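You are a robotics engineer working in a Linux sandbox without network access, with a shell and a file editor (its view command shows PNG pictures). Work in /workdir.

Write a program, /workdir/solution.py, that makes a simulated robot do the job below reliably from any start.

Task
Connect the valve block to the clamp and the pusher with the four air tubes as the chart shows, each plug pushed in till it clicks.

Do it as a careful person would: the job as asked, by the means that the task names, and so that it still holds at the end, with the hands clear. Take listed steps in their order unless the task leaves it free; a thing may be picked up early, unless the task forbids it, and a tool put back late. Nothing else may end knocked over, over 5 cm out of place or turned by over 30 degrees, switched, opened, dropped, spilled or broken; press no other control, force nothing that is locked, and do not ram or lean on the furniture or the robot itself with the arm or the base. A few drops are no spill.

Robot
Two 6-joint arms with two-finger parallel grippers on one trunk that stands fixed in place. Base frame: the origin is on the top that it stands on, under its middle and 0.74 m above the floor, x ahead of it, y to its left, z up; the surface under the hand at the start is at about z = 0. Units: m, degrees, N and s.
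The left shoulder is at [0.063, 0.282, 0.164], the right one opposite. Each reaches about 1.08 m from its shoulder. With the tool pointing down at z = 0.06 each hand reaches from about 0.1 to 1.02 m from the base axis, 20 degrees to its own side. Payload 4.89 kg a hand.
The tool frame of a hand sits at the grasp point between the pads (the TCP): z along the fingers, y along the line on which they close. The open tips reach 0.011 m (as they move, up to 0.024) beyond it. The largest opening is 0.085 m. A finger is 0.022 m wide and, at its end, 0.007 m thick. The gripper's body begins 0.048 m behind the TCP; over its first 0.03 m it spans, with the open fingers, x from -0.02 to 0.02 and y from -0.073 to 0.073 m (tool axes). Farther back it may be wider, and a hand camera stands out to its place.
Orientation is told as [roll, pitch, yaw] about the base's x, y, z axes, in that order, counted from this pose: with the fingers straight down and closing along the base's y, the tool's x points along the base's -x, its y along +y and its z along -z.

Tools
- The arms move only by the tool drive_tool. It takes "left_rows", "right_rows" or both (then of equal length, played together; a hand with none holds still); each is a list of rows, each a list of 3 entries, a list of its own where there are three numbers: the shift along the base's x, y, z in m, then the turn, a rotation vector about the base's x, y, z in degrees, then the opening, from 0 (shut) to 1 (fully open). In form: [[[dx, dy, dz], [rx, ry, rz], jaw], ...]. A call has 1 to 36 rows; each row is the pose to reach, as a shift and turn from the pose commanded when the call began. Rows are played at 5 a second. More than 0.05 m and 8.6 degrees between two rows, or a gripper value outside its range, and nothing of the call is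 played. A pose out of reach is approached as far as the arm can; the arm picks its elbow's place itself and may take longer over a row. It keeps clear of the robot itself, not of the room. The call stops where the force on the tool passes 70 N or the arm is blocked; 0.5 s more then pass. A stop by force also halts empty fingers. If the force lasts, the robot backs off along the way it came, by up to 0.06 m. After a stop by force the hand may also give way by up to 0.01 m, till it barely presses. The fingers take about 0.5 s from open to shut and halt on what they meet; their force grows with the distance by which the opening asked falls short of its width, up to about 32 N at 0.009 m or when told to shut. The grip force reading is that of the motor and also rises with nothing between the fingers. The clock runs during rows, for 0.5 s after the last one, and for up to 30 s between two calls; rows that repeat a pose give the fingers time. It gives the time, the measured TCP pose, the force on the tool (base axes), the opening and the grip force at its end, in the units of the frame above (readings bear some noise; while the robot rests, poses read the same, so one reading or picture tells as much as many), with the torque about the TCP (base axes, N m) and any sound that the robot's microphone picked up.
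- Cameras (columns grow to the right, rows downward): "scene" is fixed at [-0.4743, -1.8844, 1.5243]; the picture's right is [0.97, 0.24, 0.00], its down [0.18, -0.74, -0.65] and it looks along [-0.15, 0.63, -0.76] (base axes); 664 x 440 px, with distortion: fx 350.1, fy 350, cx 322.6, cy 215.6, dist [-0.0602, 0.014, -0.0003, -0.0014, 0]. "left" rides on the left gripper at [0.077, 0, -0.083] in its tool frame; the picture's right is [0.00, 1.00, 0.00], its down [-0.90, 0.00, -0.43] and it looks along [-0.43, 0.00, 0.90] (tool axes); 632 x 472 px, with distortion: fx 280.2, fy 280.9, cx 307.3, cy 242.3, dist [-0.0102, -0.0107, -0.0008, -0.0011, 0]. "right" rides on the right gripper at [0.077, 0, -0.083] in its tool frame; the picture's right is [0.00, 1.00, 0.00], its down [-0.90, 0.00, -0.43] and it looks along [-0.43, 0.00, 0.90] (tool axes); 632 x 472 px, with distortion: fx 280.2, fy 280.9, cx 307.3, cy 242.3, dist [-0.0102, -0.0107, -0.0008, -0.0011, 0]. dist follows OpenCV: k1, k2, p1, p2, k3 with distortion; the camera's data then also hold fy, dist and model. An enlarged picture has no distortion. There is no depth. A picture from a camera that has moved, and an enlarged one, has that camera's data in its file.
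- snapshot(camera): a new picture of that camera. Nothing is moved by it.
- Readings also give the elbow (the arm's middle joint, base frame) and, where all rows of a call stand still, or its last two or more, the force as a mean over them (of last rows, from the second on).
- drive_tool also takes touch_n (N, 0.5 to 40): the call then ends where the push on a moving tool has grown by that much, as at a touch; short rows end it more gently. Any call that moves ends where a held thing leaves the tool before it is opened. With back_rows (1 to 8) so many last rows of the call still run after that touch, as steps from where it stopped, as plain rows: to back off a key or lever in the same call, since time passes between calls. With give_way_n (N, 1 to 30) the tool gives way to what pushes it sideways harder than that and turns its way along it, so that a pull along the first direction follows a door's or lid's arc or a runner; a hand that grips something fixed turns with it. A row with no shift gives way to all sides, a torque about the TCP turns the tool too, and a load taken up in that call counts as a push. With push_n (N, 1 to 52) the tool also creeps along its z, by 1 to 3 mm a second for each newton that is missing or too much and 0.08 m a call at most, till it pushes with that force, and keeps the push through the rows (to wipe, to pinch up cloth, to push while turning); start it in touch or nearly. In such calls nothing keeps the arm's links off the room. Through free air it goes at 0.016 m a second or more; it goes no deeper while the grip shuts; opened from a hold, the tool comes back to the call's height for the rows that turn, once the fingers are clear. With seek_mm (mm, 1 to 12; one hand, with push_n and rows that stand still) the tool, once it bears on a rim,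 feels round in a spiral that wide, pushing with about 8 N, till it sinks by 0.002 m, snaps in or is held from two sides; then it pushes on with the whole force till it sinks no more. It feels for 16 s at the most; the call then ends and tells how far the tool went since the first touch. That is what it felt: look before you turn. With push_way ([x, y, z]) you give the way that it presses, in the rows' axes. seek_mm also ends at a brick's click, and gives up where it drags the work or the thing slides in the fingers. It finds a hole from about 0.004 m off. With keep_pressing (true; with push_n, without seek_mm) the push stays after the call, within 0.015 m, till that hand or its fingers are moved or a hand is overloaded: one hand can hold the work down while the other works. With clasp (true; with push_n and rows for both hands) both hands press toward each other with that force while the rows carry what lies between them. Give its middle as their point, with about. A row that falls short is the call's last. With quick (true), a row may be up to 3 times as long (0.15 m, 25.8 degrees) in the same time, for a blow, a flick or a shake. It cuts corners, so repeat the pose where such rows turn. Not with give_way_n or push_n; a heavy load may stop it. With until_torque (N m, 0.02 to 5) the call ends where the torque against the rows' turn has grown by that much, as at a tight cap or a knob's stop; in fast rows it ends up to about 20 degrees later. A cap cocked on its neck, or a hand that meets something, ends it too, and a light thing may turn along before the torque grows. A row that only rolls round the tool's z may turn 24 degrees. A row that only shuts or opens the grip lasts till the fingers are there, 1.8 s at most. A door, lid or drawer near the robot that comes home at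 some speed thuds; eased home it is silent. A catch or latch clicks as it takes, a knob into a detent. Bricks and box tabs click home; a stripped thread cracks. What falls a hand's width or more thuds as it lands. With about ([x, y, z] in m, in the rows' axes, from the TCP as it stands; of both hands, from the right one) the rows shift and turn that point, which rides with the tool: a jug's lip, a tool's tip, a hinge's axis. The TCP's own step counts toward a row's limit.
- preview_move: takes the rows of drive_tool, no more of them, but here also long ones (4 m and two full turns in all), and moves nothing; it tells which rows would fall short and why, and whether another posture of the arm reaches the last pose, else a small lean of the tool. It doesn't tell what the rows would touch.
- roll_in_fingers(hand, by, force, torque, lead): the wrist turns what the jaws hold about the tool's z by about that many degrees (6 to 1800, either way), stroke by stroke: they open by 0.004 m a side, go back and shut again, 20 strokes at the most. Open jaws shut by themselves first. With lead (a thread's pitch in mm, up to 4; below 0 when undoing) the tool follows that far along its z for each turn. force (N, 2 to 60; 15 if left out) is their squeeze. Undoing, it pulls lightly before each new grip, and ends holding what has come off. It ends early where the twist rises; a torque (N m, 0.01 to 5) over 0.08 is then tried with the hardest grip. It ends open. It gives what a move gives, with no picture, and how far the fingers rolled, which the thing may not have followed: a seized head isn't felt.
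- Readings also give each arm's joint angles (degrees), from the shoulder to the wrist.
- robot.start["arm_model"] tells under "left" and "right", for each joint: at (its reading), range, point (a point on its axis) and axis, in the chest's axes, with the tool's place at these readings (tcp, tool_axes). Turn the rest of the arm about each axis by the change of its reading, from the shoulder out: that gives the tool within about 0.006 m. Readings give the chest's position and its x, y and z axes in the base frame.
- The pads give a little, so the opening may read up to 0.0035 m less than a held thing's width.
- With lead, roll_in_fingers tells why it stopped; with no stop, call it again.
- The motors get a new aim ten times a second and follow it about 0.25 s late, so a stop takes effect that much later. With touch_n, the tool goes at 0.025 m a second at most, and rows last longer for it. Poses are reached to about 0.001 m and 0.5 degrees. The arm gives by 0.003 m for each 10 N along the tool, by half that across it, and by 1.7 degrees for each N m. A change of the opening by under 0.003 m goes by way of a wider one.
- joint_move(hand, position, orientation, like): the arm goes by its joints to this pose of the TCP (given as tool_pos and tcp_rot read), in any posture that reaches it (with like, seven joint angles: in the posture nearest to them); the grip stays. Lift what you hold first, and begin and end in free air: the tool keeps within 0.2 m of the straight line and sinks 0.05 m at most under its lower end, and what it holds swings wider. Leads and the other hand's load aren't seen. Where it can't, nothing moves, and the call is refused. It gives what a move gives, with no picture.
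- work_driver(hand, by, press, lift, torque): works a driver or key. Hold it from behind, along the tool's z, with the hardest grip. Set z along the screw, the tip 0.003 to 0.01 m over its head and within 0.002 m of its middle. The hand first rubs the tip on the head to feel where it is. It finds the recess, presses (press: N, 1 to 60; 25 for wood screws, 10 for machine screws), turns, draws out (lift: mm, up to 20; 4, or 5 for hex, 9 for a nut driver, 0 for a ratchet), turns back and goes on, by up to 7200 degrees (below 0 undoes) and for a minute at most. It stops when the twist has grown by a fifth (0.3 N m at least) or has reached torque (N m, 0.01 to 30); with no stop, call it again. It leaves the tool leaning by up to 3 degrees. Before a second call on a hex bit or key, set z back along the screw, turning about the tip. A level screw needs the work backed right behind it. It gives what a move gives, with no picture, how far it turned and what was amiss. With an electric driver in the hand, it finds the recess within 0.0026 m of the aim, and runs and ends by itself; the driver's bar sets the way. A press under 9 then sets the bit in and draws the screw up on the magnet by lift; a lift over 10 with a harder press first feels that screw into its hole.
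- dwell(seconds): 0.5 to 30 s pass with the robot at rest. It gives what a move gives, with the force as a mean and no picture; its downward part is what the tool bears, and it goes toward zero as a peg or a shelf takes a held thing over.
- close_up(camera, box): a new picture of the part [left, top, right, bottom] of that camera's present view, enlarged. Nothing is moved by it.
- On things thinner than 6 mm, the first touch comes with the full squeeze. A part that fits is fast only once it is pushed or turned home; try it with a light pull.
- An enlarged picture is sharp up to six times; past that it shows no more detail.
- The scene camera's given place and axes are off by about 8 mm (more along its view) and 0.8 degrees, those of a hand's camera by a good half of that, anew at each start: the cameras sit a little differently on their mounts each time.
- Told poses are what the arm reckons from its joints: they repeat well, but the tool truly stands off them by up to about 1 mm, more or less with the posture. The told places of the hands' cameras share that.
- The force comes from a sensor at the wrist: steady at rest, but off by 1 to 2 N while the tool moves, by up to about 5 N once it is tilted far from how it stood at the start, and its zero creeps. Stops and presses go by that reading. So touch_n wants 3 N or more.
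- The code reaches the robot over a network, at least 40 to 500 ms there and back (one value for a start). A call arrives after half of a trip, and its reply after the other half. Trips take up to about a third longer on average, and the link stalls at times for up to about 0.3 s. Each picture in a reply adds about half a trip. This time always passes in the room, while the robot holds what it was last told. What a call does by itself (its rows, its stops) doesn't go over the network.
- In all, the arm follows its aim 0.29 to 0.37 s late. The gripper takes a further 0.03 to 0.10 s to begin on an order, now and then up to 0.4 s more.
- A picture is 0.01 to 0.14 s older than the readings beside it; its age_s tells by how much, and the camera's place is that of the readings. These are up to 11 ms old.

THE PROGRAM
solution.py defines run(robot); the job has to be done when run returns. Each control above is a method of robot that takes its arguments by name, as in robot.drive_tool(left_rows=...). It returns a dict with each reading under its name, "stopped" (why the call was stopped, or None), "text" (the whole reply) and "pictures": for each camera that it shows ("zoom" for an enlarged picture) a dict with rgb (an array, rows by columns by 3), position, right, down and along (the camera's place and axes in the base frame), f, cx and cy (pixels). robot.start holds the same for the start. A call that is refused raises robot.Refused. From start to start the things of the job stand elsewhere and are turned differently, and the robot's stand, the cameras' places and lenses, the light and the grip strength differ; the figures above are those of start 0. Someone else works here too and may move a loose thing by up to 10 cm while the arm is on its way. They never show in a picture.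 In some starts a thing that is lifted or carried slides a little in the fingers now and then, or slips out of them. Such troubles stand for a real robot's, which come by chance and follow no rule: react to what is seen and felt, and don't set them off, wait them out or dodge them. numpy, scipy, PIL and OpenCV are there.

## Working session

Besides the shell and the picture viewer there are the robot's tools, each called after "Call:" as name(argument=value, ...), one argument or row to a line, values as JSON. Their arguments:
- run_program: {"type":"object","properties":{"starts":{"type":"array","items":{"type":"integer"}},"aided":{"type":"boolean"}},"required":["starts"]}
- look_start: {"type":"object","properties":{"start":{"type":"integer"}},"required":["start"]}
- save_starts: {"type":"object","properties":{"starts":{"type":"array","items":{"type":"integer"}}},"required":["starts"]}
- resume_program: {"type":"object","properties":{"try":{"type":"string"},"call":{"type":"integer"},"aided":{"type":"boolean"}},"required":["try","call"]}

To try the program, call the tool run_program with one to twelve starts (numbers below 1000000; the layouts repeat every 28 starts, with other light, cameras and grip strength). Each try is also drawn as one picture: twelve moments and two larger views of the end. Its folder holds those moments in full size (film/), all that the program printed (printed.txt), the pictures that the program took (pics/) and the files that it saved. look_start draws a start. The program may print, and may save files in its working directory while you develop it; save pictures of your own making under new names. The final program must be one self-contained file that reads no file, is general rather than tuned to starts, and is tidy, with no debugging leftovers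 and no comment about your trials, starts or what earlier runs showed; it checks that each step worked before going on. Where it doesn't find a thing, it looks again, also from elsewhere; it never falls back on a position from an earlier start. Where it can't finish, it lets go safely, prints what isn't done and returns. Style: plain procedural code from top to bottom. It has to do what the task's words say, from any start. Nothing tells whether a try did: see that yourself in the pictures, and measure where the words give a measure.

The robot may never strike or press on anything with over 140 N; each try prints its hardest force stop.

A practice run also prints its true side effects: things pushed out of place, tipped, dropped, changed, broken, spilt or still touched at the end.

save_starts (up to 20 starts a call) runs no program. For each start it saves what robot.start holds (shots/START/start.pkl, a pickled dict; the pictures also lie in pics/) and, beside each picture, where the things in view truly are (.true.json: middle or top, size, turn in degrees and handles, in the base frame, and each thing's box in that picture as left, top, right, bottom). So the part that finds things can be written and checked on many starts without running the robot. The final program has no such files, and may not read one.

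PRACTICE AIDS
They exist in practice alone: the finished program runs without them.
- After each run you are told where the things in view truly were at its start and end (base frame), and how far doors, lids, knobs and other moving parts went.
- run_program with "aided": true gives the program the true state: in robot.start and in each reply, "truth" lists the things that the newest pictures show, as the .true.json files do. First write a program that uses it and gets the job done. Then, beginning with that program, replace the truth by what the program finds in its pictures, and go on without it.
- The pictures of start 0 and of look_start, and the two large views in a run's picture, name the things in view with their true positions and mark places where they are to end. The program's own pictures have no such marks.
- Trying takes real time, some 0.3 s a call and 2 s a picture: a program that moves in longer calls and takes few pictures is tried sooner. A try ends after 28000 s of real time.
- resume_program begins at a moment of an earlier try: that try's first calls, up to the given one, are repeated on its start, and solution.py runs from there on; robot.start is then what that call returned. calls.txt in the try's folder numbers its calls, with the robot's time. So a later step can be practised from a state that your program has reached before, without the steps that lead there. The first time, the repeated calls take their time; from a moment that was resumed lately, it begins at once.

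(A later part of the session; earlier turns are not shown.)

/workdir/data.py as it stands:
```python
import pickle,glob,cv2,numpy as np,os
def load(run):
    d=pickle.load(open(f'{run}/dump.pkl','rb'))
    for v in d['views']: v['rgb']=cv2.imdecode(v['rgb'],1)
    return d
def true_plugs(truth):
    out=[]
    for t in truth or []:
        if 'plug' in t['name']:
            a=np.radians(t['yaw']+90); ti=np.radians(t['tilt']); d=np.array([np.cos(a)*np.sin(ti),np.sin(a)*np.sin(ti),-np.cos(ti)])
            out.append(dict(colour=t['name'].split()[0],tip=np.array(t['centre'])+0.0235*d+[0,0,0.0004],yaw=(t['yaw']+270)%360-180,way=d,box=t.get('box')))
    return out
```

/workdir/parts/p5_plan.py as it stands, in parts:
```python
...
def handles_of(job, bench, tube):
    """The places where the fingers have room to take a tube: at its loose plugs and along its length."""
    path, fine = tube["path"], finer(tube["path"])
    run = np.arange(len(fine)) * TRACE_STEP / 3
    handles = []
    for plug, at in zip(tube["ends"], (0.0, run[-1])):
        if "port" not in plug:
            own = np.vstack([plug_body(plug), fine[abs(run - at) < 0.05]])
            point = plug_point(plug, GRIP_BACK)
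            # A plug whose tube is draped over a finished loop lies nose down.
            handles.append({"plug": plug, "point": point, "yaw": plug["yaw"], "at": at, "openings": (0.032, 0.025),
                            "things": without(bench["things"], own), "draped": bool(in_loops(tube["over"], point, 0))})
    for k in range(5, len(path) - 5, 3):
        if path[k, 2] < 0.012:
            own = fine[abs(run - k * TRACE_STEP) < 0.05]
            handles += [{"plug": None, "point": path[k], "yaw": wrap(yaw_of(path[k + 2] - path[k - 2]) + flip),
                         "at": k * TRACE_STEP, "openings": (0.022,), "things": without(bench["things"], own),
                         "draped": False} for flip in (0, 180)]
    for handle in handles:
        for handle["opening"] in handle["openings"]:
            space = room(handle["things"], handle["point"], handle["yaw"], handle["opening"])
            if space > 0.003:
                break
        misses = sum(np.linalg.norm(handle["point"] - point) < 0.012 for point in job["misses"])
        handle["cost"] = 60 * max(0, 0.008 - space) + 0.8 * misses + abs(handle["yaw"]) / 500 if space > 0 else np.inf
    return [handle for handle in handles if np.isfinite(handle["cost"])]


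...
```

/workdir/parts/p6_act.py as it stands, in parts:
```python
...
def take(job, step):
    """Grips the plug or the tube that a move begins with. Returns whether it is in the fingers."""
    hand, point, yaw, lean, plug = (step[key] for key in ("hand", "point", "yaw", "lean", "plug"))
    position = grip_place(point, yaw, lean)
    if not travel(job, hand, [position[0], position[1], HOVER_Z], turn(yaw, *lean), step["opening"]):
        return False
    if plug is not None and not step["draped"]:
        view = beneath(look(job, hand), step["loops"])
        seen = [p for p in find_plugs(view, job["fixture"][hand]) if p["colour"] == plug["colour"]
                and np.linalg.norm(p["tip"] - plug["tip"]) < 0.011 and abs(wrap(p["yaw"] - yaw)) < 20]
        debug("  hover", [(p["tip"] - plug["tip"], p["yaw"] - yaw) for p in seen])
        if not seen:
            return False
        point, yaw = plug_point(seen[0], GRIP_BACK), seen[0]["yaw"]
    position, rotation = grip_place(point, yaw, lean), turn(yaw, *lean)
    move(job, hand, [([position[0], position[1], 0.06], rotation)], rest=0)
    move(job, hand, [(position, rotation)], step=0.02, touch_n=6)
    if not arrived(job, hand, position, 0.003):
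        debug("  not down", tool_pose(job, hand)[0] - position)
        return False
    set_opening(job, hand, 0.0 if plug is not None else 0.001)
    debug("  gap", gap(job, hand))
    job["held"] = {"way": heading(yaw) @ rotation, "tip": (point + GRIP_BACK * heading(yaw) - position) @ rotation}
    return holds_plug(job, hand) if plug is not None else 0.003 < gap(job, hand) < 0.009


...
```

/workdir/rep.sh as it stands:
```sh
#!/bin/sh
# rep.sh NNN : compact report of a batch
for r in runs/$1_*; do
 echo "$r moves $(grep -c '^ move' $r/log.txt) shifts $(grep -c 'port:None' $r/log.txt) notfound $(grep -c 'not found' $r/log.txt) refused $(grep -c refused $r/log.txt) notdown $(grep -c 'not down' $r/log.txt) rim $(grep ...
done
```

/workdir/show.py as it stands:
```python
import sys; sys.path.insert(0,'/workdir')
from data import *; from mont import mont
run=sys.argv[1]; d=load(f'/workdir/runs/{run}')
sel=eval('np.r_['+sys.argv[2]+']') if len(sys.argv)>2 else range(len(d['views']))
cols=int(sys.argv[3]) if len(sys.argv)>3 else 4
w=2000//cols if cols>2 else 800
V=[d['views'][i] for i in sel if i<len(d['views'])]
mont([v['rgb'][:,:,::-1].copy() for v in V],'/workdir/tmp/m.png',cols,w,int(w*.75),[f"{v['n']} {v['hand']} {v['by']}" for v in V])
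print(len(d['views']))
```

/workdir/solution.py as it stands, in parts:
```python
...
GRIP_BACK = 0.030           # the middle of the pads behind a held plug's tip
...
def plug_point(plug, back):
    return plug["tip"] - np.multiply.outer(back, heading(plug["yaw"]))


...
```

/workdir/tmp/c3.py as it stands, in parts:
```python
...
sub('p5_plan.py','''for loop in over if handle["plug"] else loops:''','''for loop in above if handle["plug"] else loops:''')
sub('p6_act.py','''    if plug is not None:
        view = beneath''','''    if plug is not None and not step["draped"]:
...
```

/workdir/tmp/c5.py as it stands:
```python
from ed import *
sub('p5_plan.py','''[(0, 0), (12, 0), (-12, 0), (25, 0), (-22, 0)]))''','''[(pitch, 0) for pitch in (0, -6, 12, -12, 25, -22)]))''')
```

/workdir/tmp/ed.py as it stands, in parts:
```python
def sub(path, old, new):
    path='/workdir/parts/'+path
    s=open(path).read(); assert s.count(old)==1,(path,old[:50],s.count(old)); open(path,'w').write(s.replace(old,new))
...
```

Call:
run_program(
  starts=[403,56,57,61,62,64,65,68],
  aided=true,
)

```text
start 403: the program ran to its end; ended at 541 s after 297 calls; force stops 0; side effects: none; picture: runs/022_start403/film.png
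truly, at the start (base frame, m): blue air tube middle [0.118, 0.138, 0.003]; blue tube plug middle [0.171, 0.037, 0.007], turned -106.0 degrees; blue tube plug middle [0.221, 0.192, 0.007], turned -106.0 degrees; blue air tube middle [0.122, -0.189, 0.003]; blue tube plug middle [0.239, -0.17, 0.007], turned -123.0 degrees; black air tube middle [0.081, 0.155, 0.006]; black tube plug middle [0.189, 0.132, 0.008], turned -58.0 degrees; black tube plug middle [0.116, 0.257, 0.007], turned -66.0 degrees; black air tube middle [0.121, -0.141, 0.006]; black tube plug middle [0.205, -0.218, 0.007], turned -88.0 degrees; black tube plug middle [0.199, -0.061, 0.007], turned -90.0 degrees; parts bin middle [0.55, -0.5, 0.063], turned -93.0 degrees; tubing chart middle [0.547, -0.108, 0.133], turned -86.0 degrees
truly, at the end (base frame, m): blue air tube middle [0.214, 0.085, 0.041]; blue tube plug middle [0.294, 0.005, 0.05], turned -89.0 degrees; blue tube plug middle [0.294, 0.17, 0.049], turned -92.0 degrees; blue air tube middle [0.214, -0.126, 0.045]; blue tube plug middle [0.294, -0.21, 0.05], turned -90.0 degrees; blue tube plug middle [0.294, -0.045, 0.05], turned -90.0 degrees; black air tube middle [0.22, 0.152, 0.045]; black tube plug middle [0.294, 0.055, 0.05], turned -90.0 degrees; black tube plug middle [0.294, 0.25, 0.05], turned -90.0 degrees; black air tube middle [0.22, -0.193, 0.042]; black tube plug middle [0.294, -0.29, 0.05], turned -91.0 degrees; black tube plug middle [0.294, -0.095, 0.05], turned -90.0 degrees
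Port 1 to CLAMP OPEN with a black tube: connected.
Port 2 to CLAMP SHUT with a blue tube: connected.
Port 3 to PUSHER SHUT with a blue tube: connected.
Port 4 to PUSHER OPEN with a black tube: connected.

start 56: the program ran to its end; ended at 558 s after 302 calls; force stops 0; side effects: none; picture: runs/022_start56/film.png
truly, at the start (base frame, m): blue air tube middle [0.222, -0.033, 0.006]; blue tube plug middle [0.328, -0.067, 0.007], turned -62.0 degrees; blue tube plug middle [0.296, -0.198, 0.007], turned -108.0 degrees; black air tube middle [0.214, 0.389, 0.003]; black air tube middle [0.233, -0.06, 0.003]; black tube plug middle [0.305, -0.145, 0.007], turned -93.0 degrees; black tube plug middle [0.322, 0.009, 0.007], turned -97.0 degrees; tubing chart middle [0.66, 0.028, 0.133], turned -87.0 degrees; parts bin middle [0.65, -0.45, 0.063], turned -93.0 degrees
truly, at the end (base frame, m): blue air tube middle [0.314, 0.138, 0.042]; blue tube plug middle [0.394, 0.055, 0.05], turned -90.0 degrees; blue tube plug middle [0.394, 0.22, 0.05], turned -90.0 degrees; blue air tube middle [0.314, -0.078, 0.045]; blue tube plug middle [0.394, -0.16, 0.05], turned -90.0 degrees; blue tube plug middle [0.394, 0.005, 0.05], turned -90.0 degrees; black air tube middle [0.319, 0.201, 0.045]; black tube plug middle [0.394, 0.105, 0.05], turned -90.0 degrees; black tube plug middle [0.394, 0.3, 0.049], turned -90.0 degrees; black air tube middle [0.32, -0.141, 0.043]; black tube plug middle [0.394, -0.24, 0.05], turned -90.0 degrees; black tube plug middle [0.394, -0.045, 0.05], turned -90.0 degrees
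Port 1 to CLAMP OPEN with a black tube: connected.
Port 2 to CLAMP SHUT with a blue tube: connected.
Port 3 to PUSHER SHUT with a blue tube: connected.
Port 4 to PUSHER OPEN with a black tube: connected.

start 57: the program ran to its end; ended at 483 s after 304 calls; force stops 0; side effects: none; picture: runs/022_start57/film.png
truly, at the start (base frame, m): blue air tube middle [0.192, 0.057, 0.003]; blue tube plug middle [0.226, -0.037, 0.007], turned -112.0 degrees; blue tube plug middle [0.293, 0.056, 0.007], turned -139.0 degrees; blue air tube middle [0.178, -0.267, 0.003]; blue tube plug middle [0.228, -0.369, 0.007], turned -109.0 degrees; blue tube plug middle [0.281, -0.218, 0.007], turned -109.0 degrees; black air tube middle [0.148, 0.194, 0.003]; black tube plug middle [0.243, 0.208, 0.007], turned -30.0 degrees; black tube plug middle [0.169, 0.295, 0.007], turned -59.0 degrees; black air tube middle [0.176, 0.006, 0.006]; black tube plug middle [0.211, -0.103, 0.007], turned -118.0 degrees; black tube plug middle [0.282, 0.036, 0.007], turned -122.0 degrees; parts bin middle [0.6, -0.55, 0.063], turned -93.0 degrees; tubing chart middle [0.605, -0.108, 0.133], turned -93.0 degrees
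truly, at the end (base frame, m): blue air tube middle [0.263, 0.036, 0.042]; blue tube plug middle [0.344, -0.045, 0.05], turned -90.0 degrees; blue tube plug middle [0.343, 0.12, 0.049], turned -91.0 degrees; blue air tube middle [0.263, -0.179, 0.044]; blue tube plug middle [0.344, -0.26, 0.049], turned -90.0 degrees; blue tube plug middle [0.344, -0.095, 0.049], turned -91.0 degrees; black air tube middle [0.27, 0.102, 0.045]; black tube plug middle [0.344, 0.005, 0.05], turned -90.0 degrees; black tube plug middle [0.344, 0.2, 0.05], turned -90.0 degrees; black air tube middle [0.27, -0.244, 0.042]; black tube plug middle [0.344, -0.34, 0.05], turned -90.0 degrees; black tube plug middle [0.344, -0.145, 0.05], turned -89.0 degrees
Port 1 to CLAMP OPEN with a black tube: connected.
Port 2 to CLAMP SHUT with a blue tube: connected.
Port 3 to PUSHER SHUT with a blue tube: connected.
Port 4 to PUSHER OPEN with a black tube: connected.

start 61: the program ran to its end; ended at 449 s after 233 calls; force stops 0; side effects: none; picture: runs/022_start61/film.png
truly, at the start (base frame, m): blue tube plug middle [0.324, 0.089, 0.007], turned -72.0 degrees; blue air tube middle [0.28, -0.361, 0.003]; blue tube plug middle [0.379, -0.418, 0.007], turned -75.0 degrees; blue tube plug middle [0.338, -0.263, 0.007], turned -75.0 degrees; black tube plug middle [0.337, 0.446, 0.007], turned -121.0 degrees; black air tube middle [0.235, -0.049, 0.003]; black tube plug middle [0.299, -0.143, 0.007], turned -101.0 degrees; black tube plug middle [0.33, 0.013, 0.007], turned -101.0 degrees; tubing chart middle [0.66, -0.029, 0.133], turned -87.0 degrees; parts bin middle [0.65, -0.45, 0.063], turned -93.0 degrees
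truly, at the end (base frame, m): blue air tube middle [0.314, 0.137, 0.042]; blue tube plug middle [0.394, 0.055, 0.05], turned -90.0 degrees; blue tube plug middle [0.394, 0.22, 0.05], turned -90.0 degrees; blue air tube middle [0.314, -0.077, 0.044]; blue tube plug middle [0.395, -0.16, 0.05], turned -90.0 degrees; blue tube plug middle [0.394, 0.005, 0.05], turned -90.0 degrees; black air tube middle [0.32, 0.202, 0.045]; black tube plug middle [0.394, 0.105, 0.05], turned -90.0 degrees; black tube plug middle [0.394, 0.3, 0.05], turned -90.0 degrees; black air tube middle [0.32, -0.142, 0.042]; black tube plug middle [0.394, -0.24, 0.05], turned -91.0 degrees; black tube plug middle [0.394, -0.045, 0.05], turned -90.0 degrees
Port 1 to CLAMP OPEN with a black tube: connected.
Port 2 to CLAMP SHUT with a blue tube: connected.
Port 3 to PUSHER SHUT with a blue tube: connected.
Port 4 to PUSHER OPEN with a black tube: connected.

start 62: the program ran to its end; ended at 447 s after 272 calls; force stops 0; side effects: none; picture: runs/022_start62/film.png
truly, at the start (base frame, m): blue air tube middle [0.247, 0.13, 0.003]; blue tube plug middle [0.328, 0.049, 0.007], turned -90.0 degrees; blue tube plug middle [0.329, 0.209, 0.007], turned -90.0 degrees; blue air tube middle [0.284, -0.315, 0.003]; blue tube plug middle [0.382, -0.374, 0.007], turned -76.0 degrees; blue tube plug middle [0.344, -0.218, 0.007], turned -76.0 degrees; black air tube middle [0.253, 0.346, 0.003]; black tube plug middle [0.347, 0.281, 0.007], turned -80.0 degrees; black tube plug middle [0.319, 0.439, 0.007], turned -80.0 degrees; black air tube middle [0.214, -0.096, 0.003]; black tube plug middle [0.305, -0.165, 0.007], turned -82.0 degrees; black tube plug middle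 [0.284, -0.006, 0.007], turned -82.0 degrees; tubing chart middle [0.646, -0.014, 0.133], turned -96.0 degrees; parts bin middle [0.65, -0.45, 0.063], turned -93.0 degrees
truly, at the end (base frame, m): blue air tube middle [0.314, 0.136, 0.041]; blue tube plug middle [0.394, 0.055, 0.05], turned -90.0 degrees; blue tube plug middle [0.394, 0.22, 0.05], turned -91.0 degrees; blue air tube middle [0.313, -0.077, 0.047]; blue tube plug middle [0.394, -0.16, 0.05], turned -90.0 degrees; blue tube plug middle [0.394, 0.005, 0.05], turned -91.0 degrees; black air tube middle [0.319, 0.201, 0.044]; black tube plug middle [0.394, 0.105, 0.05], turned -90.0 degrees; black tube plug middle [0.394, 0.3, 0.049], turned -91.0 degrees; black air tube middle [0.319, -0.142, 0.043]; black tube plug middle [0.394, -0.24, 0.05], turned -90.0 degrees; black tube plug middle [0.394, -0.045, 0.05], turned -89.0 degrees
Port 1 to CLAMP OPEN with a black tube: connected.
Port 2 to CLAMP SHUT with a blue tube: connected.
Port 3 to PUSHER SHUT with a blue tube: connected.
Port 4 to PUSHER OPEN with a black tube: connected.

start 64: the program ran to its end; ended at 355 s after 226 calls; force stops 0; side effects: none; picture: runs/022_start64/film.png
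truly, at the start (base frame, m): blue air tube middle [0.218, -0.334, 0.003]; blue tube plug middle [0.311, -0.4, 0.007], turned -81.0 degrees; black air tube middle [0.253, 0.01, 0.003]; black tube plug middle [0.316, -0.085, 0.007], turned -102.0 degrees; black tube plug middle [0.348, 0.072, 0.007], turned -102.0 degrees; tubing chart middle [0.618, -0.025, 0.133], turned -90.0 degrees
truly, at the end (base frame, m): blue air tube middle [0.314, 0.136, 0.043]; blue tube plug middle [0.394, 0.055, 0.05], turned -90.0 degrees; blue tube plug middle [0.394, 0.22, 0.049], turned -91.0 degrees; blue air tube middle [0.314, -0.077, 0.043]; blue tube plug middle [0.394, -0.16, 0.05], turned -90.0 degrees; blue tube plug middle [0.394, 0.005, 0.05], turned -90.0 degrees; black air tube middle [0.32, 0.202, 0.046]; black tube plug middle [0.394, 0.105, 0.05], turned -90.0 degrees; black tube plug middle [0.394, 0.3, 0.05], turned -90.0 degrees; black air tube middle [0.32, -0.142, 0.047]; black tube plug middle [0.395, -0.24, 0.05], turned -90.0 degrees; black tube plug middle [0.394, -0.045, 0.05], turned -90.0 degrees
Port 1 to CLAMP OPEN with a black tube: connected.
Port 2 to CLAMP SHUT with a blue tube: connected.
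Port 3 to PUSHER SHUT with a blue tube: connected.
Port 4 to PUSHER OPEN with a black tube: connected.

start 65: the program ran to its end; ended at 372 s after 247 calls; force stops 0; side effects: none; picture: runs/022_start65/film.png
truly, at the start (base frame, m): blue air tube middle [0.251, 0.132, 0.003]; blue tube plug middle [0.325, 0.045, 0.007], turned -95.0 degrees; blue tube plug middle [0.339, 0.205, 0.007], turned -95.0 degrees; blue air tube middle [0.169, -0.304, 0.003]; blue tube plug middle [0.282, -0.319, 0.007], turned -53.0 degrees; blue tube plug middle [0.187, -0.191, 0.007], turned -53.0 degrees; black air tube middle [0.229, 0.346, 0.003]; black tube plug middle [0.301, 0.258, 0.007], turned -96.0 degrees; black tube plug middle [0.318, 0.417, 0.007], turned -96.0 degrees; black air tube middle [0.235, -0.072, 0.003]; black tube plug middle [0.305, -0.162, 0.007], turned -97.0 degrees; black tube plug middle [0.326, -0.004, 0.007], turned -98.0 degrees; tubing chart middle [0.651, 0.094, 0.133], turned -94.0 degrees; parts bin middle [0.65, -0.45, 0.063], turned -93.0 degrees
truly, at the end (base frame, m): blue air tube middle [0.314, 0.136, 0.042]; blue tube plug middle [0.394, 0.055, 0.05], turned -90.0 degrees; blue tube plug middle [0.394, 0.22, 0.049], turned -91.0 degrees; blue air tube middle [0.314, -0.077, 0.045]; blue tube plug middle [0.394, -0.16, 0.05], turned -90.0 degrees; blue tube plug middle [0.394, 0.005, 0.05], turned -90.0 degrees; black air tube middle [0.319, 0.202, 0.045]; black tube plug middle [0.394, 0.105, 0.05], turned -90.0 degrees; black tube plug middle [0.394, 0.3, 0.049], turned -90.0 degrees; black air tube middle [0.32, -0.142, 0.043]; black tube plug middle [0.394, -0.24, 0.05], turned -90.0 degrees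; black tube plug middle [0.394, -0.045, 0.05], turned -90.0 degrees
Port 1 to CLAMP OPEN with a black tube: connected.
Port 2 to CLAMP SHUT with a blue tube: connected.
Port 3 to PUSHER SHUT with a blue tube: connected.
Port 4 to PUSHER OPEN with a black tube: connected.

start 68: the program ran to its end; ended at 403 s after 281 calls; force stops 0; side effects: none; picture: runs/022_start68/film.png
truly, at the start (base frame, m): blue tube plug middle [0.326, 0.081, 0.007], turned -85.0 degrees; blue tube plug middle [0.321, 0.23, 0.008], turned -92.0 degrees; blue air tube middle [0.215, -0.315, 0.003]; blue tube plug middle [0.31, -0.378, 0.007], turned -79.0 degrees; black air tube middle [0.263, 0.235, 0.003]; black tube plug middle [0.345, 0.156, 0.007], turned -89.0 degrees; black air tube middle [0.257, -0.064, 0.003]; black tube plug middle [0.341, -0.142, 0.007], turned -88.0 degrees; black tube plug middle [0.335, 0.018, 0.007], turned -88.0 degrees; tubing chart middle [0.621, 0.111, 0.133], turned -91.0 degrees; parts bin middle [0.65, -0.45, 0.063], turned -93.0 degrees
truly, at the end (base frame, m): blue air tube middle [0.313, 0.136, 0.045]; blue tube plug middle [0.394, 0.055, 0.05], turned -90.0 degrees; blue tube plug middle [0.394, 0.22, 0.049], turned -91.0 degrees; blue air tube middle [0.314, -0.077, 0.044]; blue tube plug middle [0.394, -0.16, 0.05], turned -90.0 degrees; blue tube plug middle [0.394, 0.005, 0.05], turned -90.0 degrees; black air tube middle [0.32, 0.201, 0.042]; black tube plug middle [0.394, 0.105, 0.05], turned -90.0 degrees; black tube plug middle [0.394, 0.3, 0.05], turned -90.0 degrees; black air tube middle [0.319, -0.144, 0.041]; black tube plug middle [0.394, -0.24, 0.05], turned -90.0 degrees; black tube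 plug middle [0.393, -0.045, 0.049], turned -90.0 degrees
Port 1 to CLAMP OPEN with a black tube: connected.
Port 2 to CLAMP SHUT with a blue tube: connected.
Port 3 to PUSHER SHUT with a blue tube: connected.
Port 4 to PUSHER OPEN with a black tube: connected.
```

```bash
cd /workdir; sh rep.sh 022; for r in runs/022_*; do echo $r drops $(grep -c TESTDROP $r/log.txt) draped $(grep -c 'draped:True' $r/log.txt); done; grep -h -v 'refused\|inspect\|calibrated\|^  gap\|carried True\|press 17 True\|in True' runs/022_start56/log.txt | sed 's/hand://; s/opening:[0-9.]*, //; s/point://' | cut -c1-190
```

```text
runs/022_start403 moves 18 shifts 4 notfound 0 refused 6 notdown 0 rim 0 hard 1 regrip 1 lost 0 stops 0 nohover 0 notdone 0
runs/022_start56 moves 21 shifts 4 notfound 3 refused 1 notdown 0 rim 0 hard 1 regrip 0 lost 2 stops 2 nohover 4 notdone 0
runs/022_start57 moves 19 shifts 4 notfound 0 refused 7 notdown 0 rim 5 hard 1 regrip 0 lost 1 stops 1 nohover 1 notdone 0
runs/022_start61 moves 14 shifts 3 notfound 0 refused 0 notdown 0 rim 0 hard 0 regrip 0 lost 0 stops 0 nohover 0 notdone 0
runs/022_start62 moves 15 shifts 3 notfound 0 refused 0 notdown 0 rim 0 hard 3 regrip 3 lost 0 stops 0 nohover 0 notdone 0
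runs/022_start64 moves 13 shifts 1 notfound 0 refused 0 notdown 0 rim 0 hard 0 regrip 0 lost 0 stops 0 nohover 0 notdone 0
runs/022_start65 moves 15 shifts 2 notfound 0 refused 0 notdown 0 rim 0 hard 0 regrip 0 lost 0 stops 0 nohover 0 notdone 0
runs/022_start68 moves 18 shifts 3 notfound 1 refused 0 notdown 2 rim 0 hard 0 regrip 0 lost 0 stops 0 nohover 0 notdone 0
runs/022_start403 drops 5 draped 1
runs/022_start56 drops 4 draped 0
runs/022_start57 drops 4 draped 0
runs/022_start61 drops 3 draped 1
runs/022_start62 drops 3 draped 1
runs/022_start64 drops 4 draped 0
runs/022_start65 drops 5 draped 1
runs/022_start68 drops 5 draped 1
 move (3, blue, PUSHER SHUT) 14 {right, [0.2885 -0.194 0.0075], yaw:-18.54, lean:(0, 0), at:0.288, port:3, cost:0.03708, draped:False} None
  hover (([0.0007 -0.0001 0], 0.4175))
  TESTDROP 3 28 29 [0.3715 0.0062 0.0678]
 move (3, blue, PUSHER SHUT) 16 {right, [0.3662 0.0037 0.0075], yaw:-14.2, lean:(-6, 0), at:0.294, port:3, cost:0.1784, draped:False} None
  hover ()
 move (3, blue, PUSHER SHUT) 18 {right, [0.3659 0.0028 0.0075], yaw:-10.69, lean:(-6, 0), at:0.294, port:3, cost:0.9714, draped:False} None
  hover ()
 move (3, blue, PUSHER SHUT) 20 {right, [0.2573 -0.1925 0.0075], yaw:-53.6, lean:(0, 0), at:0, port:PUSHER SHUT, cost:1.184, draped:False} None
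  hover (([0.0007 -0.0003 0], 0.2712))
  TESTDROP PUSHER SHUT 17 18 [0.3718 -0.1593 0.0677]
 not found from 22 (-0.1655, 0.03, 0.27) 7 2
 not found from 23 (-0.04552, 0.07, 0.27) 6 1
 not found from 24 (-0.2855, 0, 0.31) 6 2
 move (3, blue, PUSHER SHUT) 25 {right, [0.3689 -0.1613 0.0075], yaw:5.194, lean:(-6, 0), at:0.294, port:PUSHER SHUT, cost:0.716, draped:False} None
  hover (([0.0006 -0.0002 0], -1.249))
  tip [-0.0122 1.419 -1.439] [29.84 -0 -21.95] ([29.6 -0 -23.3], -7)
  press 17 False [-11.47 0.6895 0.1261] [-1.4 0.5 -1.6] 0.0168
  press 34 True [-10.67 0.585 -3.374] [-1.5 4.1 -1.7] 0.0168
 move (3, blue, PUSHER SHUT) 28 {right, [0.2867 -0.0238 0.003], yaw:37.53, lean:(0, 0), at:0.228, port:None, cost:1.705, draped:False} ([0.3117 -0.0368 0.003], 27.53)
 move (3, blue, PUSHER SHUT) 29 {right, [0.3693 -0.0157 0.0075], yaw:-2.878, lean:(-6, 0), at:0.3, port:3, cost:0.1558, draped:False} None
  hover (([0.0012 0.0001 0], -0.2945))
  tip [-0.0013 1.193 0.4803] [29.84 0 -21.95] ([29.9 0.2 -21], 1)
 move (2, blue, CLAMP SHUT) 32 {right, [0.2497 -0.094 0.003], yaw:-0.1133, lean:(12, 0), at:0.228, port:None, cost:1.923, draped:False} ([0.1297 0.026 0.003], -0.1133)
 move (2, blue, CLAMP SHUT) 33 {right, [0.1855 0.1383 0.0075], yaw:-13.28, lean:(6, 0), at:0, port:CLAMP SHUT, cost:0.4882, draped:False} None
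  hover (([0.0005 0.0001 0], -0.2232))
   stop stopped in row 10 (right hand): the held thing left the tool; the commanded pose is now th [-0.1116 -0.0462 0.002]
  carried False 0 [-0.7 0.3 -0.1]
  TESTDROP CLAMP SHUT 26 27 [0.2611 0.1749 0.0702]
 move (2, blue, CLAMP SHUT) 35 {right, [0.2023 0.1658 0.0075], yaw:-6.026, lean:(6, 0), at:0, port:CLAMP SHUT, cost:0.5012, draped:False} None
  hover (([0.0002 0.0001 0], -0.3434))
  tip [-0.0083 1.679 0.265] [29.84 0 -15.68] ([31.7 -0 -16], 1)
 move (2, blue, CLAMP SHUT) 38 {right, [0.2271 0.0426 0.0075], yaw:-53.48, lean:(0, 0), at:0.294, port:2, cost:0.132, draped:False} None
  hover (([0.0005 -0.0003 0], 0.8439))
  tip [-0.0099 1.188 2.828] [30 -0 -17.7] ([32.3 -0.4 -15.1], 1)
 move (1, black, CLAMP OPEN) 41 {left, [0.2711 0.2981 0.0075], yaw:-9.665, lean:(6, 0), at:0, port:1, cost:0.3527, draped:False} None
  hover (([0.0001 -0.0012 0], -2.127))
   stop stopped in row 10 (left hand): the held thing left the tool; the commanded pose is now the [-0.0512 0.0969 0.0286]
  carried False 0 [-0.4 0.4 -1.1]
 move (1, black, CLAMP OPEN) 43 {left, [0.2774 0.2838 0.0075], yaw:-10.86, lean:(6, 0), at:0, port:1, cost:0.2051, draped:False} None
  hover (([0.0002 -0.0001 0], -0.3298))
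  tip [-0.0209 0.875 1.128] [29.84 0 -15.68] ([31.7 0.1 -14.8], 1)
 move (1, black, CLAMP OPEN) 46 {left, [0.2859 0.3009 0.0075], yaw:47.4, lean:(6, 0), at:0.3, port:CLAMP OPEN, cost:0.2781, draped:False} None
  hover (([-0.0002 0.0005 0], -0.6881))
  tip [-0.0218 0.8376 0.9007] [29.84 0 -15.68] ([30.9 0.1 -15.2], 1)
 move (4, black, PUSHER OPEN) 49 {left, [0.2576 0.016 0.003], yaw:4.308, lean:(0, 0), at:0.246, port:None, cost:1.637, draped:False} ([0.2576 -0.074 0.003], 4.308)
 move (4, black, PUSHER OPEN) 50 {left, [0.3084 -0.073 0.0075], yaw:-7.015, lean:(0, 0), at:0.282, port:4, cost:0.9381, draped:False} None
  hover ()
 move (4, black, PUSHER OPEN) 52 {left, [0.308 -0.0729 0.0075], yaw:-6.923, lean:(0, 0), at:0, port:4, cost:1.705, draped:False} None
  hover ()
 move (4, black, PUSHER OPEN) 54 {left, [0.2234 -0.0797 0.003], yaw:33.5, lean:(0, 0), at:0.21, port:None, cost:1.881, draped:False} ([0.2534 -0.1097 0.003], 33.5)
 move (4, black, PUSHER OPEN) 55 {left, [0.3341 -0.0918 0.0075], yaw:-3.122, lean:(0, 0), at:0.282, port:4, cost:0.1231, draped:False} None
  hover (([0.0003 0.0001 0], -1.185))
  TESTDROP 4 8 13 [0.3469 -0.0544 0.0698]
 move (4, black, PUSHER OPEN) 57 {left, [0.3443 -0.0511 0.0075], yaw:0.2312, lean:(0, 0), at:0.282, port:4, cost:0.1554, draped:False} None
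  hover (([0 -0.0002 0], -0.9756))
  tip [0.0009 0.962 0.4229] [30 -0 -17.7] ([31.2 -0.3 -17.6], -0)
 move (4, black, PUSHER OPEN) 60 {right, [0.3399 -0.2197 0.0075], yaw:-20.54, lean:(0, 0), at:0.294, port:PUSHER OPEN, cost:0.1911, draped:False} None
  hover (([0.0014 0.0004 0], 1.685))
  tip [-0.0007 1.476 1.058] [30 0 -17.7] ([30.8 0 -16], -0)
```

```bash
cd /workdir && python3 show.py 022_start56 "16,17,22,24,50,51" 3; grep -B3 -A1 '  in False' runs/022_start57/log.txt | sed 's/hand://; s/opening:[0-9.]*, //; s/point://' | cut -c1-170; echo; grep -B2 -A1 'not down' runs/022_start68/log.txt | cut -c1-200; echo; grep -B7 'press 30' runs/022_start62/log.txt | grep -v 'gap\|hover\|carried' | cut -c1-190
```

```text
65
  gap 0.0168
  carried True 0.0168 [-0.7 -0.8 0.4]
  tip [-0.11 -0.8967 0.8651] [29.34 0 -13.63] ([30.4 -0.6 -12.9], 7)
  in False 0.004442 [2.3 0.7 0.2]
  press 17 False [-13.91 -0.0727 0.5874] [2.2 0.9 -0.4] 0.0168
--
  gap 0.0151
  carried True 0.0151 [0.4 -1 0.2]
  tip [-0.2864 -1.091 2.415] [29.34 0.8681 -16.76] ([28.9 -2.3 -14.8], 8)
  in False 0.0007192 [0.9 -1.1 0.2]
  carried True 0.0151 [0.7 -0.7 -0.2]
  tip [-0.4184 -1.326 3.441] [28.64 0.8473 -16.91] ([29.7 -2.5 -14.5], 8)
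  in False -0.002651 [-1.7 -0.6 -0.4]
  carried True 0.0149 [0.6 -1 0.1]
  tip [-0.0768 -1.148 0.5949] [31.23 0.924 -16.36] ([29.5 -2.2 -14], 8)
  in False 0.002214 [0.9 -0.2 -3.4]
  carried True 0.0149 [0.9 -1.1 0]
  tip [-0.3708 -1.43 3.062] [29.07 0.8599 -16.82] ([29.5 -2.4 -14.4], 8)
  in False -9.663e-05 [0.7 -3.5 2.3]
  carried True 0.0149 [0 -1.2 -0.2]

 move (1, black, CLAMP OPEN) 47 {hand:left, point:[0.3667 0.2663 0.0075], yaw:5.541, lean:(0, 0), opening:0.025, at:0.3, port:CLAMP OPEN, cost:0.3898, draped:False} None
  hover (([-0.0001 0.0004 0], 0.05748))
  not down [0.0002 -0.0001 0.006]
 move (1, black, CLAMP OPEN) 49 {hand:left, point:[0.3667 0.2661 0.0075], yaw:5.935, lean:(0, 0), opening:0.025, at:0.3, port:CLAMP OPEN, cost:1.198, draped:False} None
  hover (([-0.0003 0.0005 0], -0.1207))
  not down [0.0001 0.0009 0.0046]
 move (1, black, CLAMP OPEN) 51 {hand:left, point:[0.3165 0.2587 0.003], yaw:16.54, lean:(0, 0), opening:0.022, at:0.264, port:None, cost:1.235, draped:False} ([0.2644 0.2481 0.003], 36.54)

  tip [-0.0178 -1.568 5.486] [30 0 -17.7] ([28 4.2 -8], 23)
  in True 0.004009 [-4 0.2 -5]
  press 17 False [-5.096 -0.2702 -2.562] [-4.6 0 1.4] 0.0149
  press 34 False [-11.4 0.0281 -2.962] [-2.5 -0.1 0.2] 0.0149
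  press 30 False [-18 -0.1546 0.5] [-0.4 0.7 -0.8] 0
--
  tip [-0.0048 -1.345 -1.272] [30 0 -17.7] ([30 -1.1 -19.5], -10)
  in True 0.004721 [-6.6 0.8 1.5]
  press 17 False [-4.883 -0.0784 -2.82] [2 0.2 -1.8] 0.0149
  press 34 False [-10.78 -0.28 -2.82] [-1.1 0.7 -0.3] 0.0145
  press 30 True [-7.104 1.445 -2.1] [-1.9 1.6 -0.2] 0.0149
--
  tip [0.0068 -1.527 -0.2725] [30 -0 -17.7] ([31.1 -0 -17.6], 4)
  in True 0.005352 [-4.5 0.4 0.8]
  press 17 False [-5.194 0.1706 -0.9152] [-0.7 0.1 -0.6] 0.0149
  press 34 False [-10.39 0.3689 -1.215] [-1.4 0.5 -0.5] 0.0149
  press 30 True [-6.746 1.445 -1] [-1.2 1.1 -0.1] 0.0149
```

View /workdir/tmp/m.png

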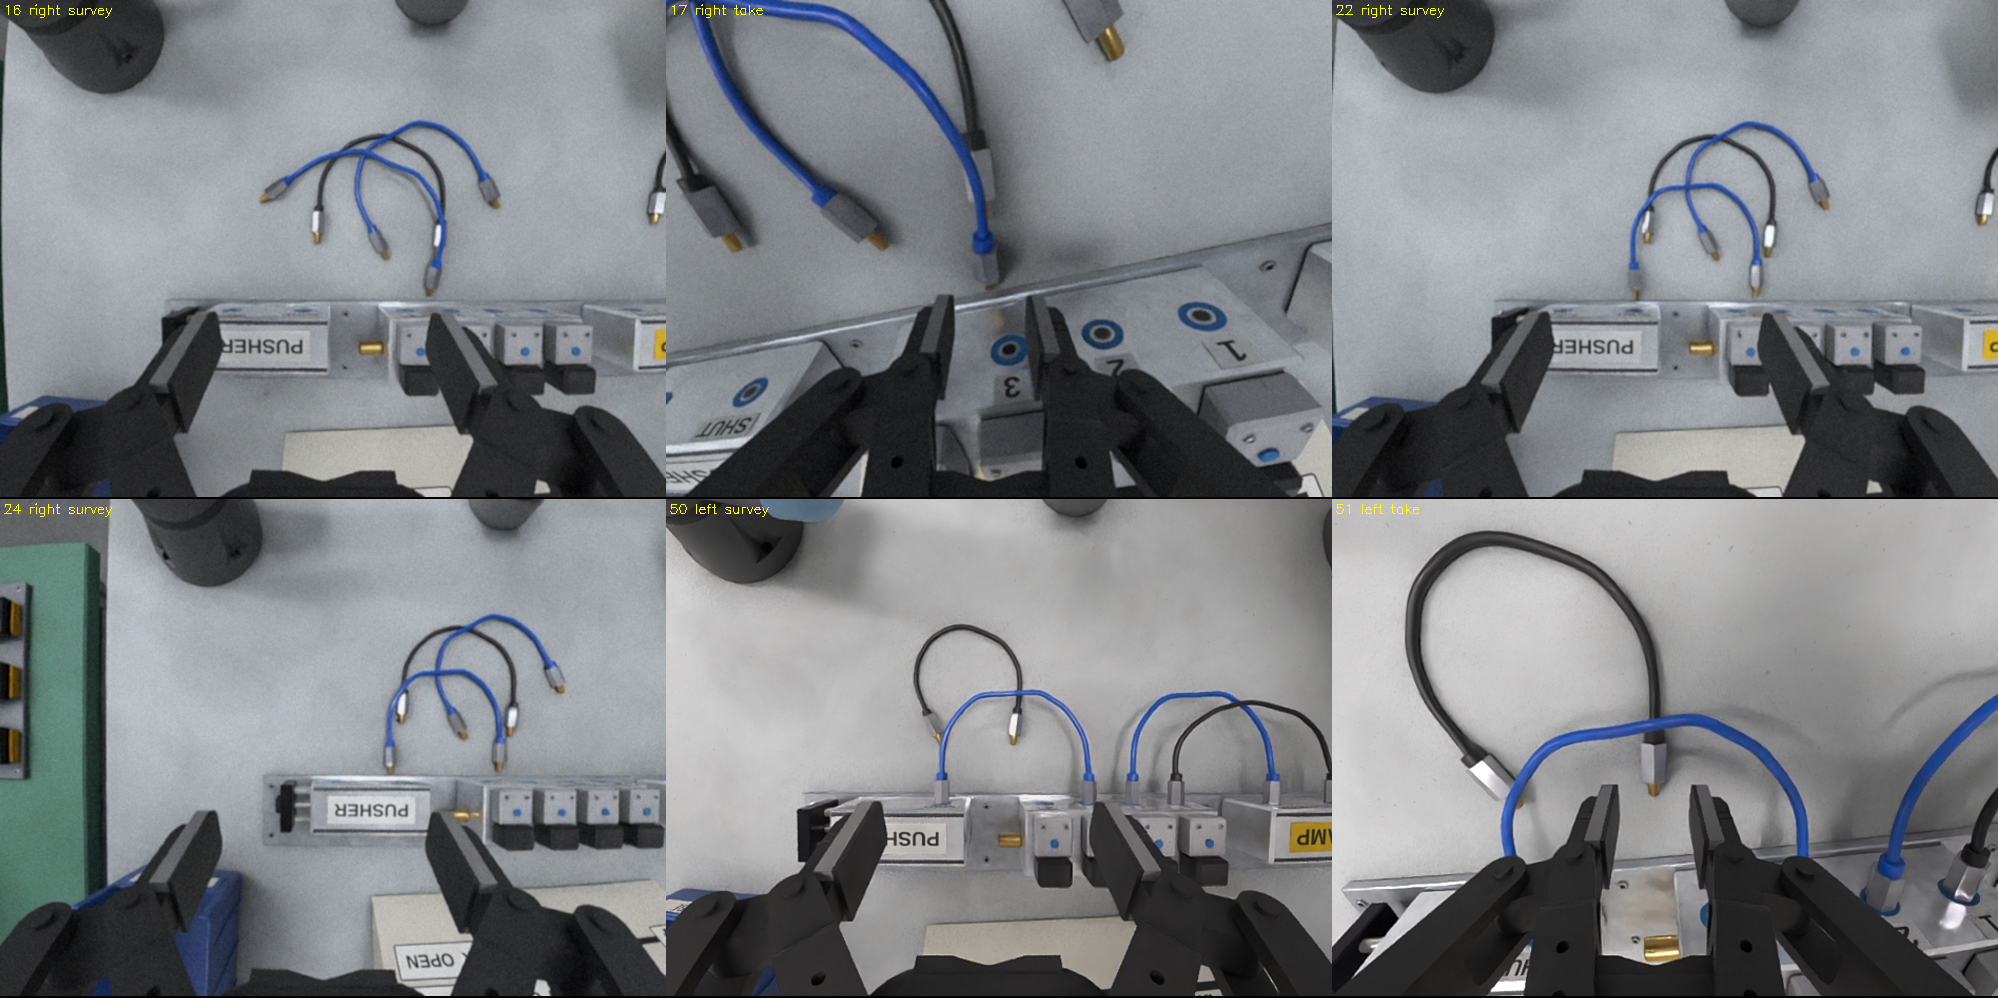

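```bash
cd /workdir && cat > tmp/c6.py <<'E'
from ed import *
sub('p5_plan.py','''        misses = sum(np.linalg.norm(handle["point"] - point) < 0.012 for point in job["misses"])
''','''        misses = handle["misses"] = sum(np.linalg.norm(handle["point"] - point) < 0.012 for point in job["misses"])
''')
sub('p6_act.py','''        if not seen:
            return False
        point, yaw = plug_point(seen[0], GRIP_BACK), seen[0]["yaw"]
''','''        # A plug that is hidden from close by is gripped only where two views from above have shown it.
        if seen:
            point, yaw = plug_point(seen[0], GRIP_BACK), seen[0]["yaw"]
        elif not step["misses"]:
            return False
''')
E
PYTHONPATH=tmp python3 tmp/c6.py && python3 final.py && python3 -c "import sys;sys.path.insert(0,'.');import solution" && cp solution.py tmp/final_023.py && grep -n -i 'debug\|truth\|VIEWS\|open(' solution.py; grep -n '#' solution.py | grep -v -- '-----'
```

```text
1210 lines
347:    """Views the ports from several sides to learn both their place and how the camera sits."""
354:    views, yaws = [], []
362:        views.append(look(job, hand))
364:        sightings += sight_rings(views[-1], fixture, 0.016)
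367:        if len(views) >= 6 and np.ptp(yaws) > 60:
369:    sightings = [s for view in views for s in sight_rings(mounted(view, job["mount"][hand]), fixture, 0.004)]
955:        # A plug that is hidden from close by is gripped only where two views from above have shown it.
11:# The tubing chart: valve port, colour of the tube, port at the cylinder.
15:# The ports lie in one row on the fixture: metres to the left of its middle.
21:# A plug, measured back from its tip: brass stem, hexagon, collar in the tube's colour.
31:LEFT_LIMIT = 0.48           # elbow and wrist stay to the right of this, off the wall
34:GRIP_BACK = 0.030           # the middle of the pads behind a held plug's tip
763:            # A plug whose tube is draped over a finished loop lies nose down.
955:        # A plug that is hidden from close by is gripped only where two views from above have shown it.
999:    # A tip that sits farther ahead also shows higher, so only a share of what shows is height.
```

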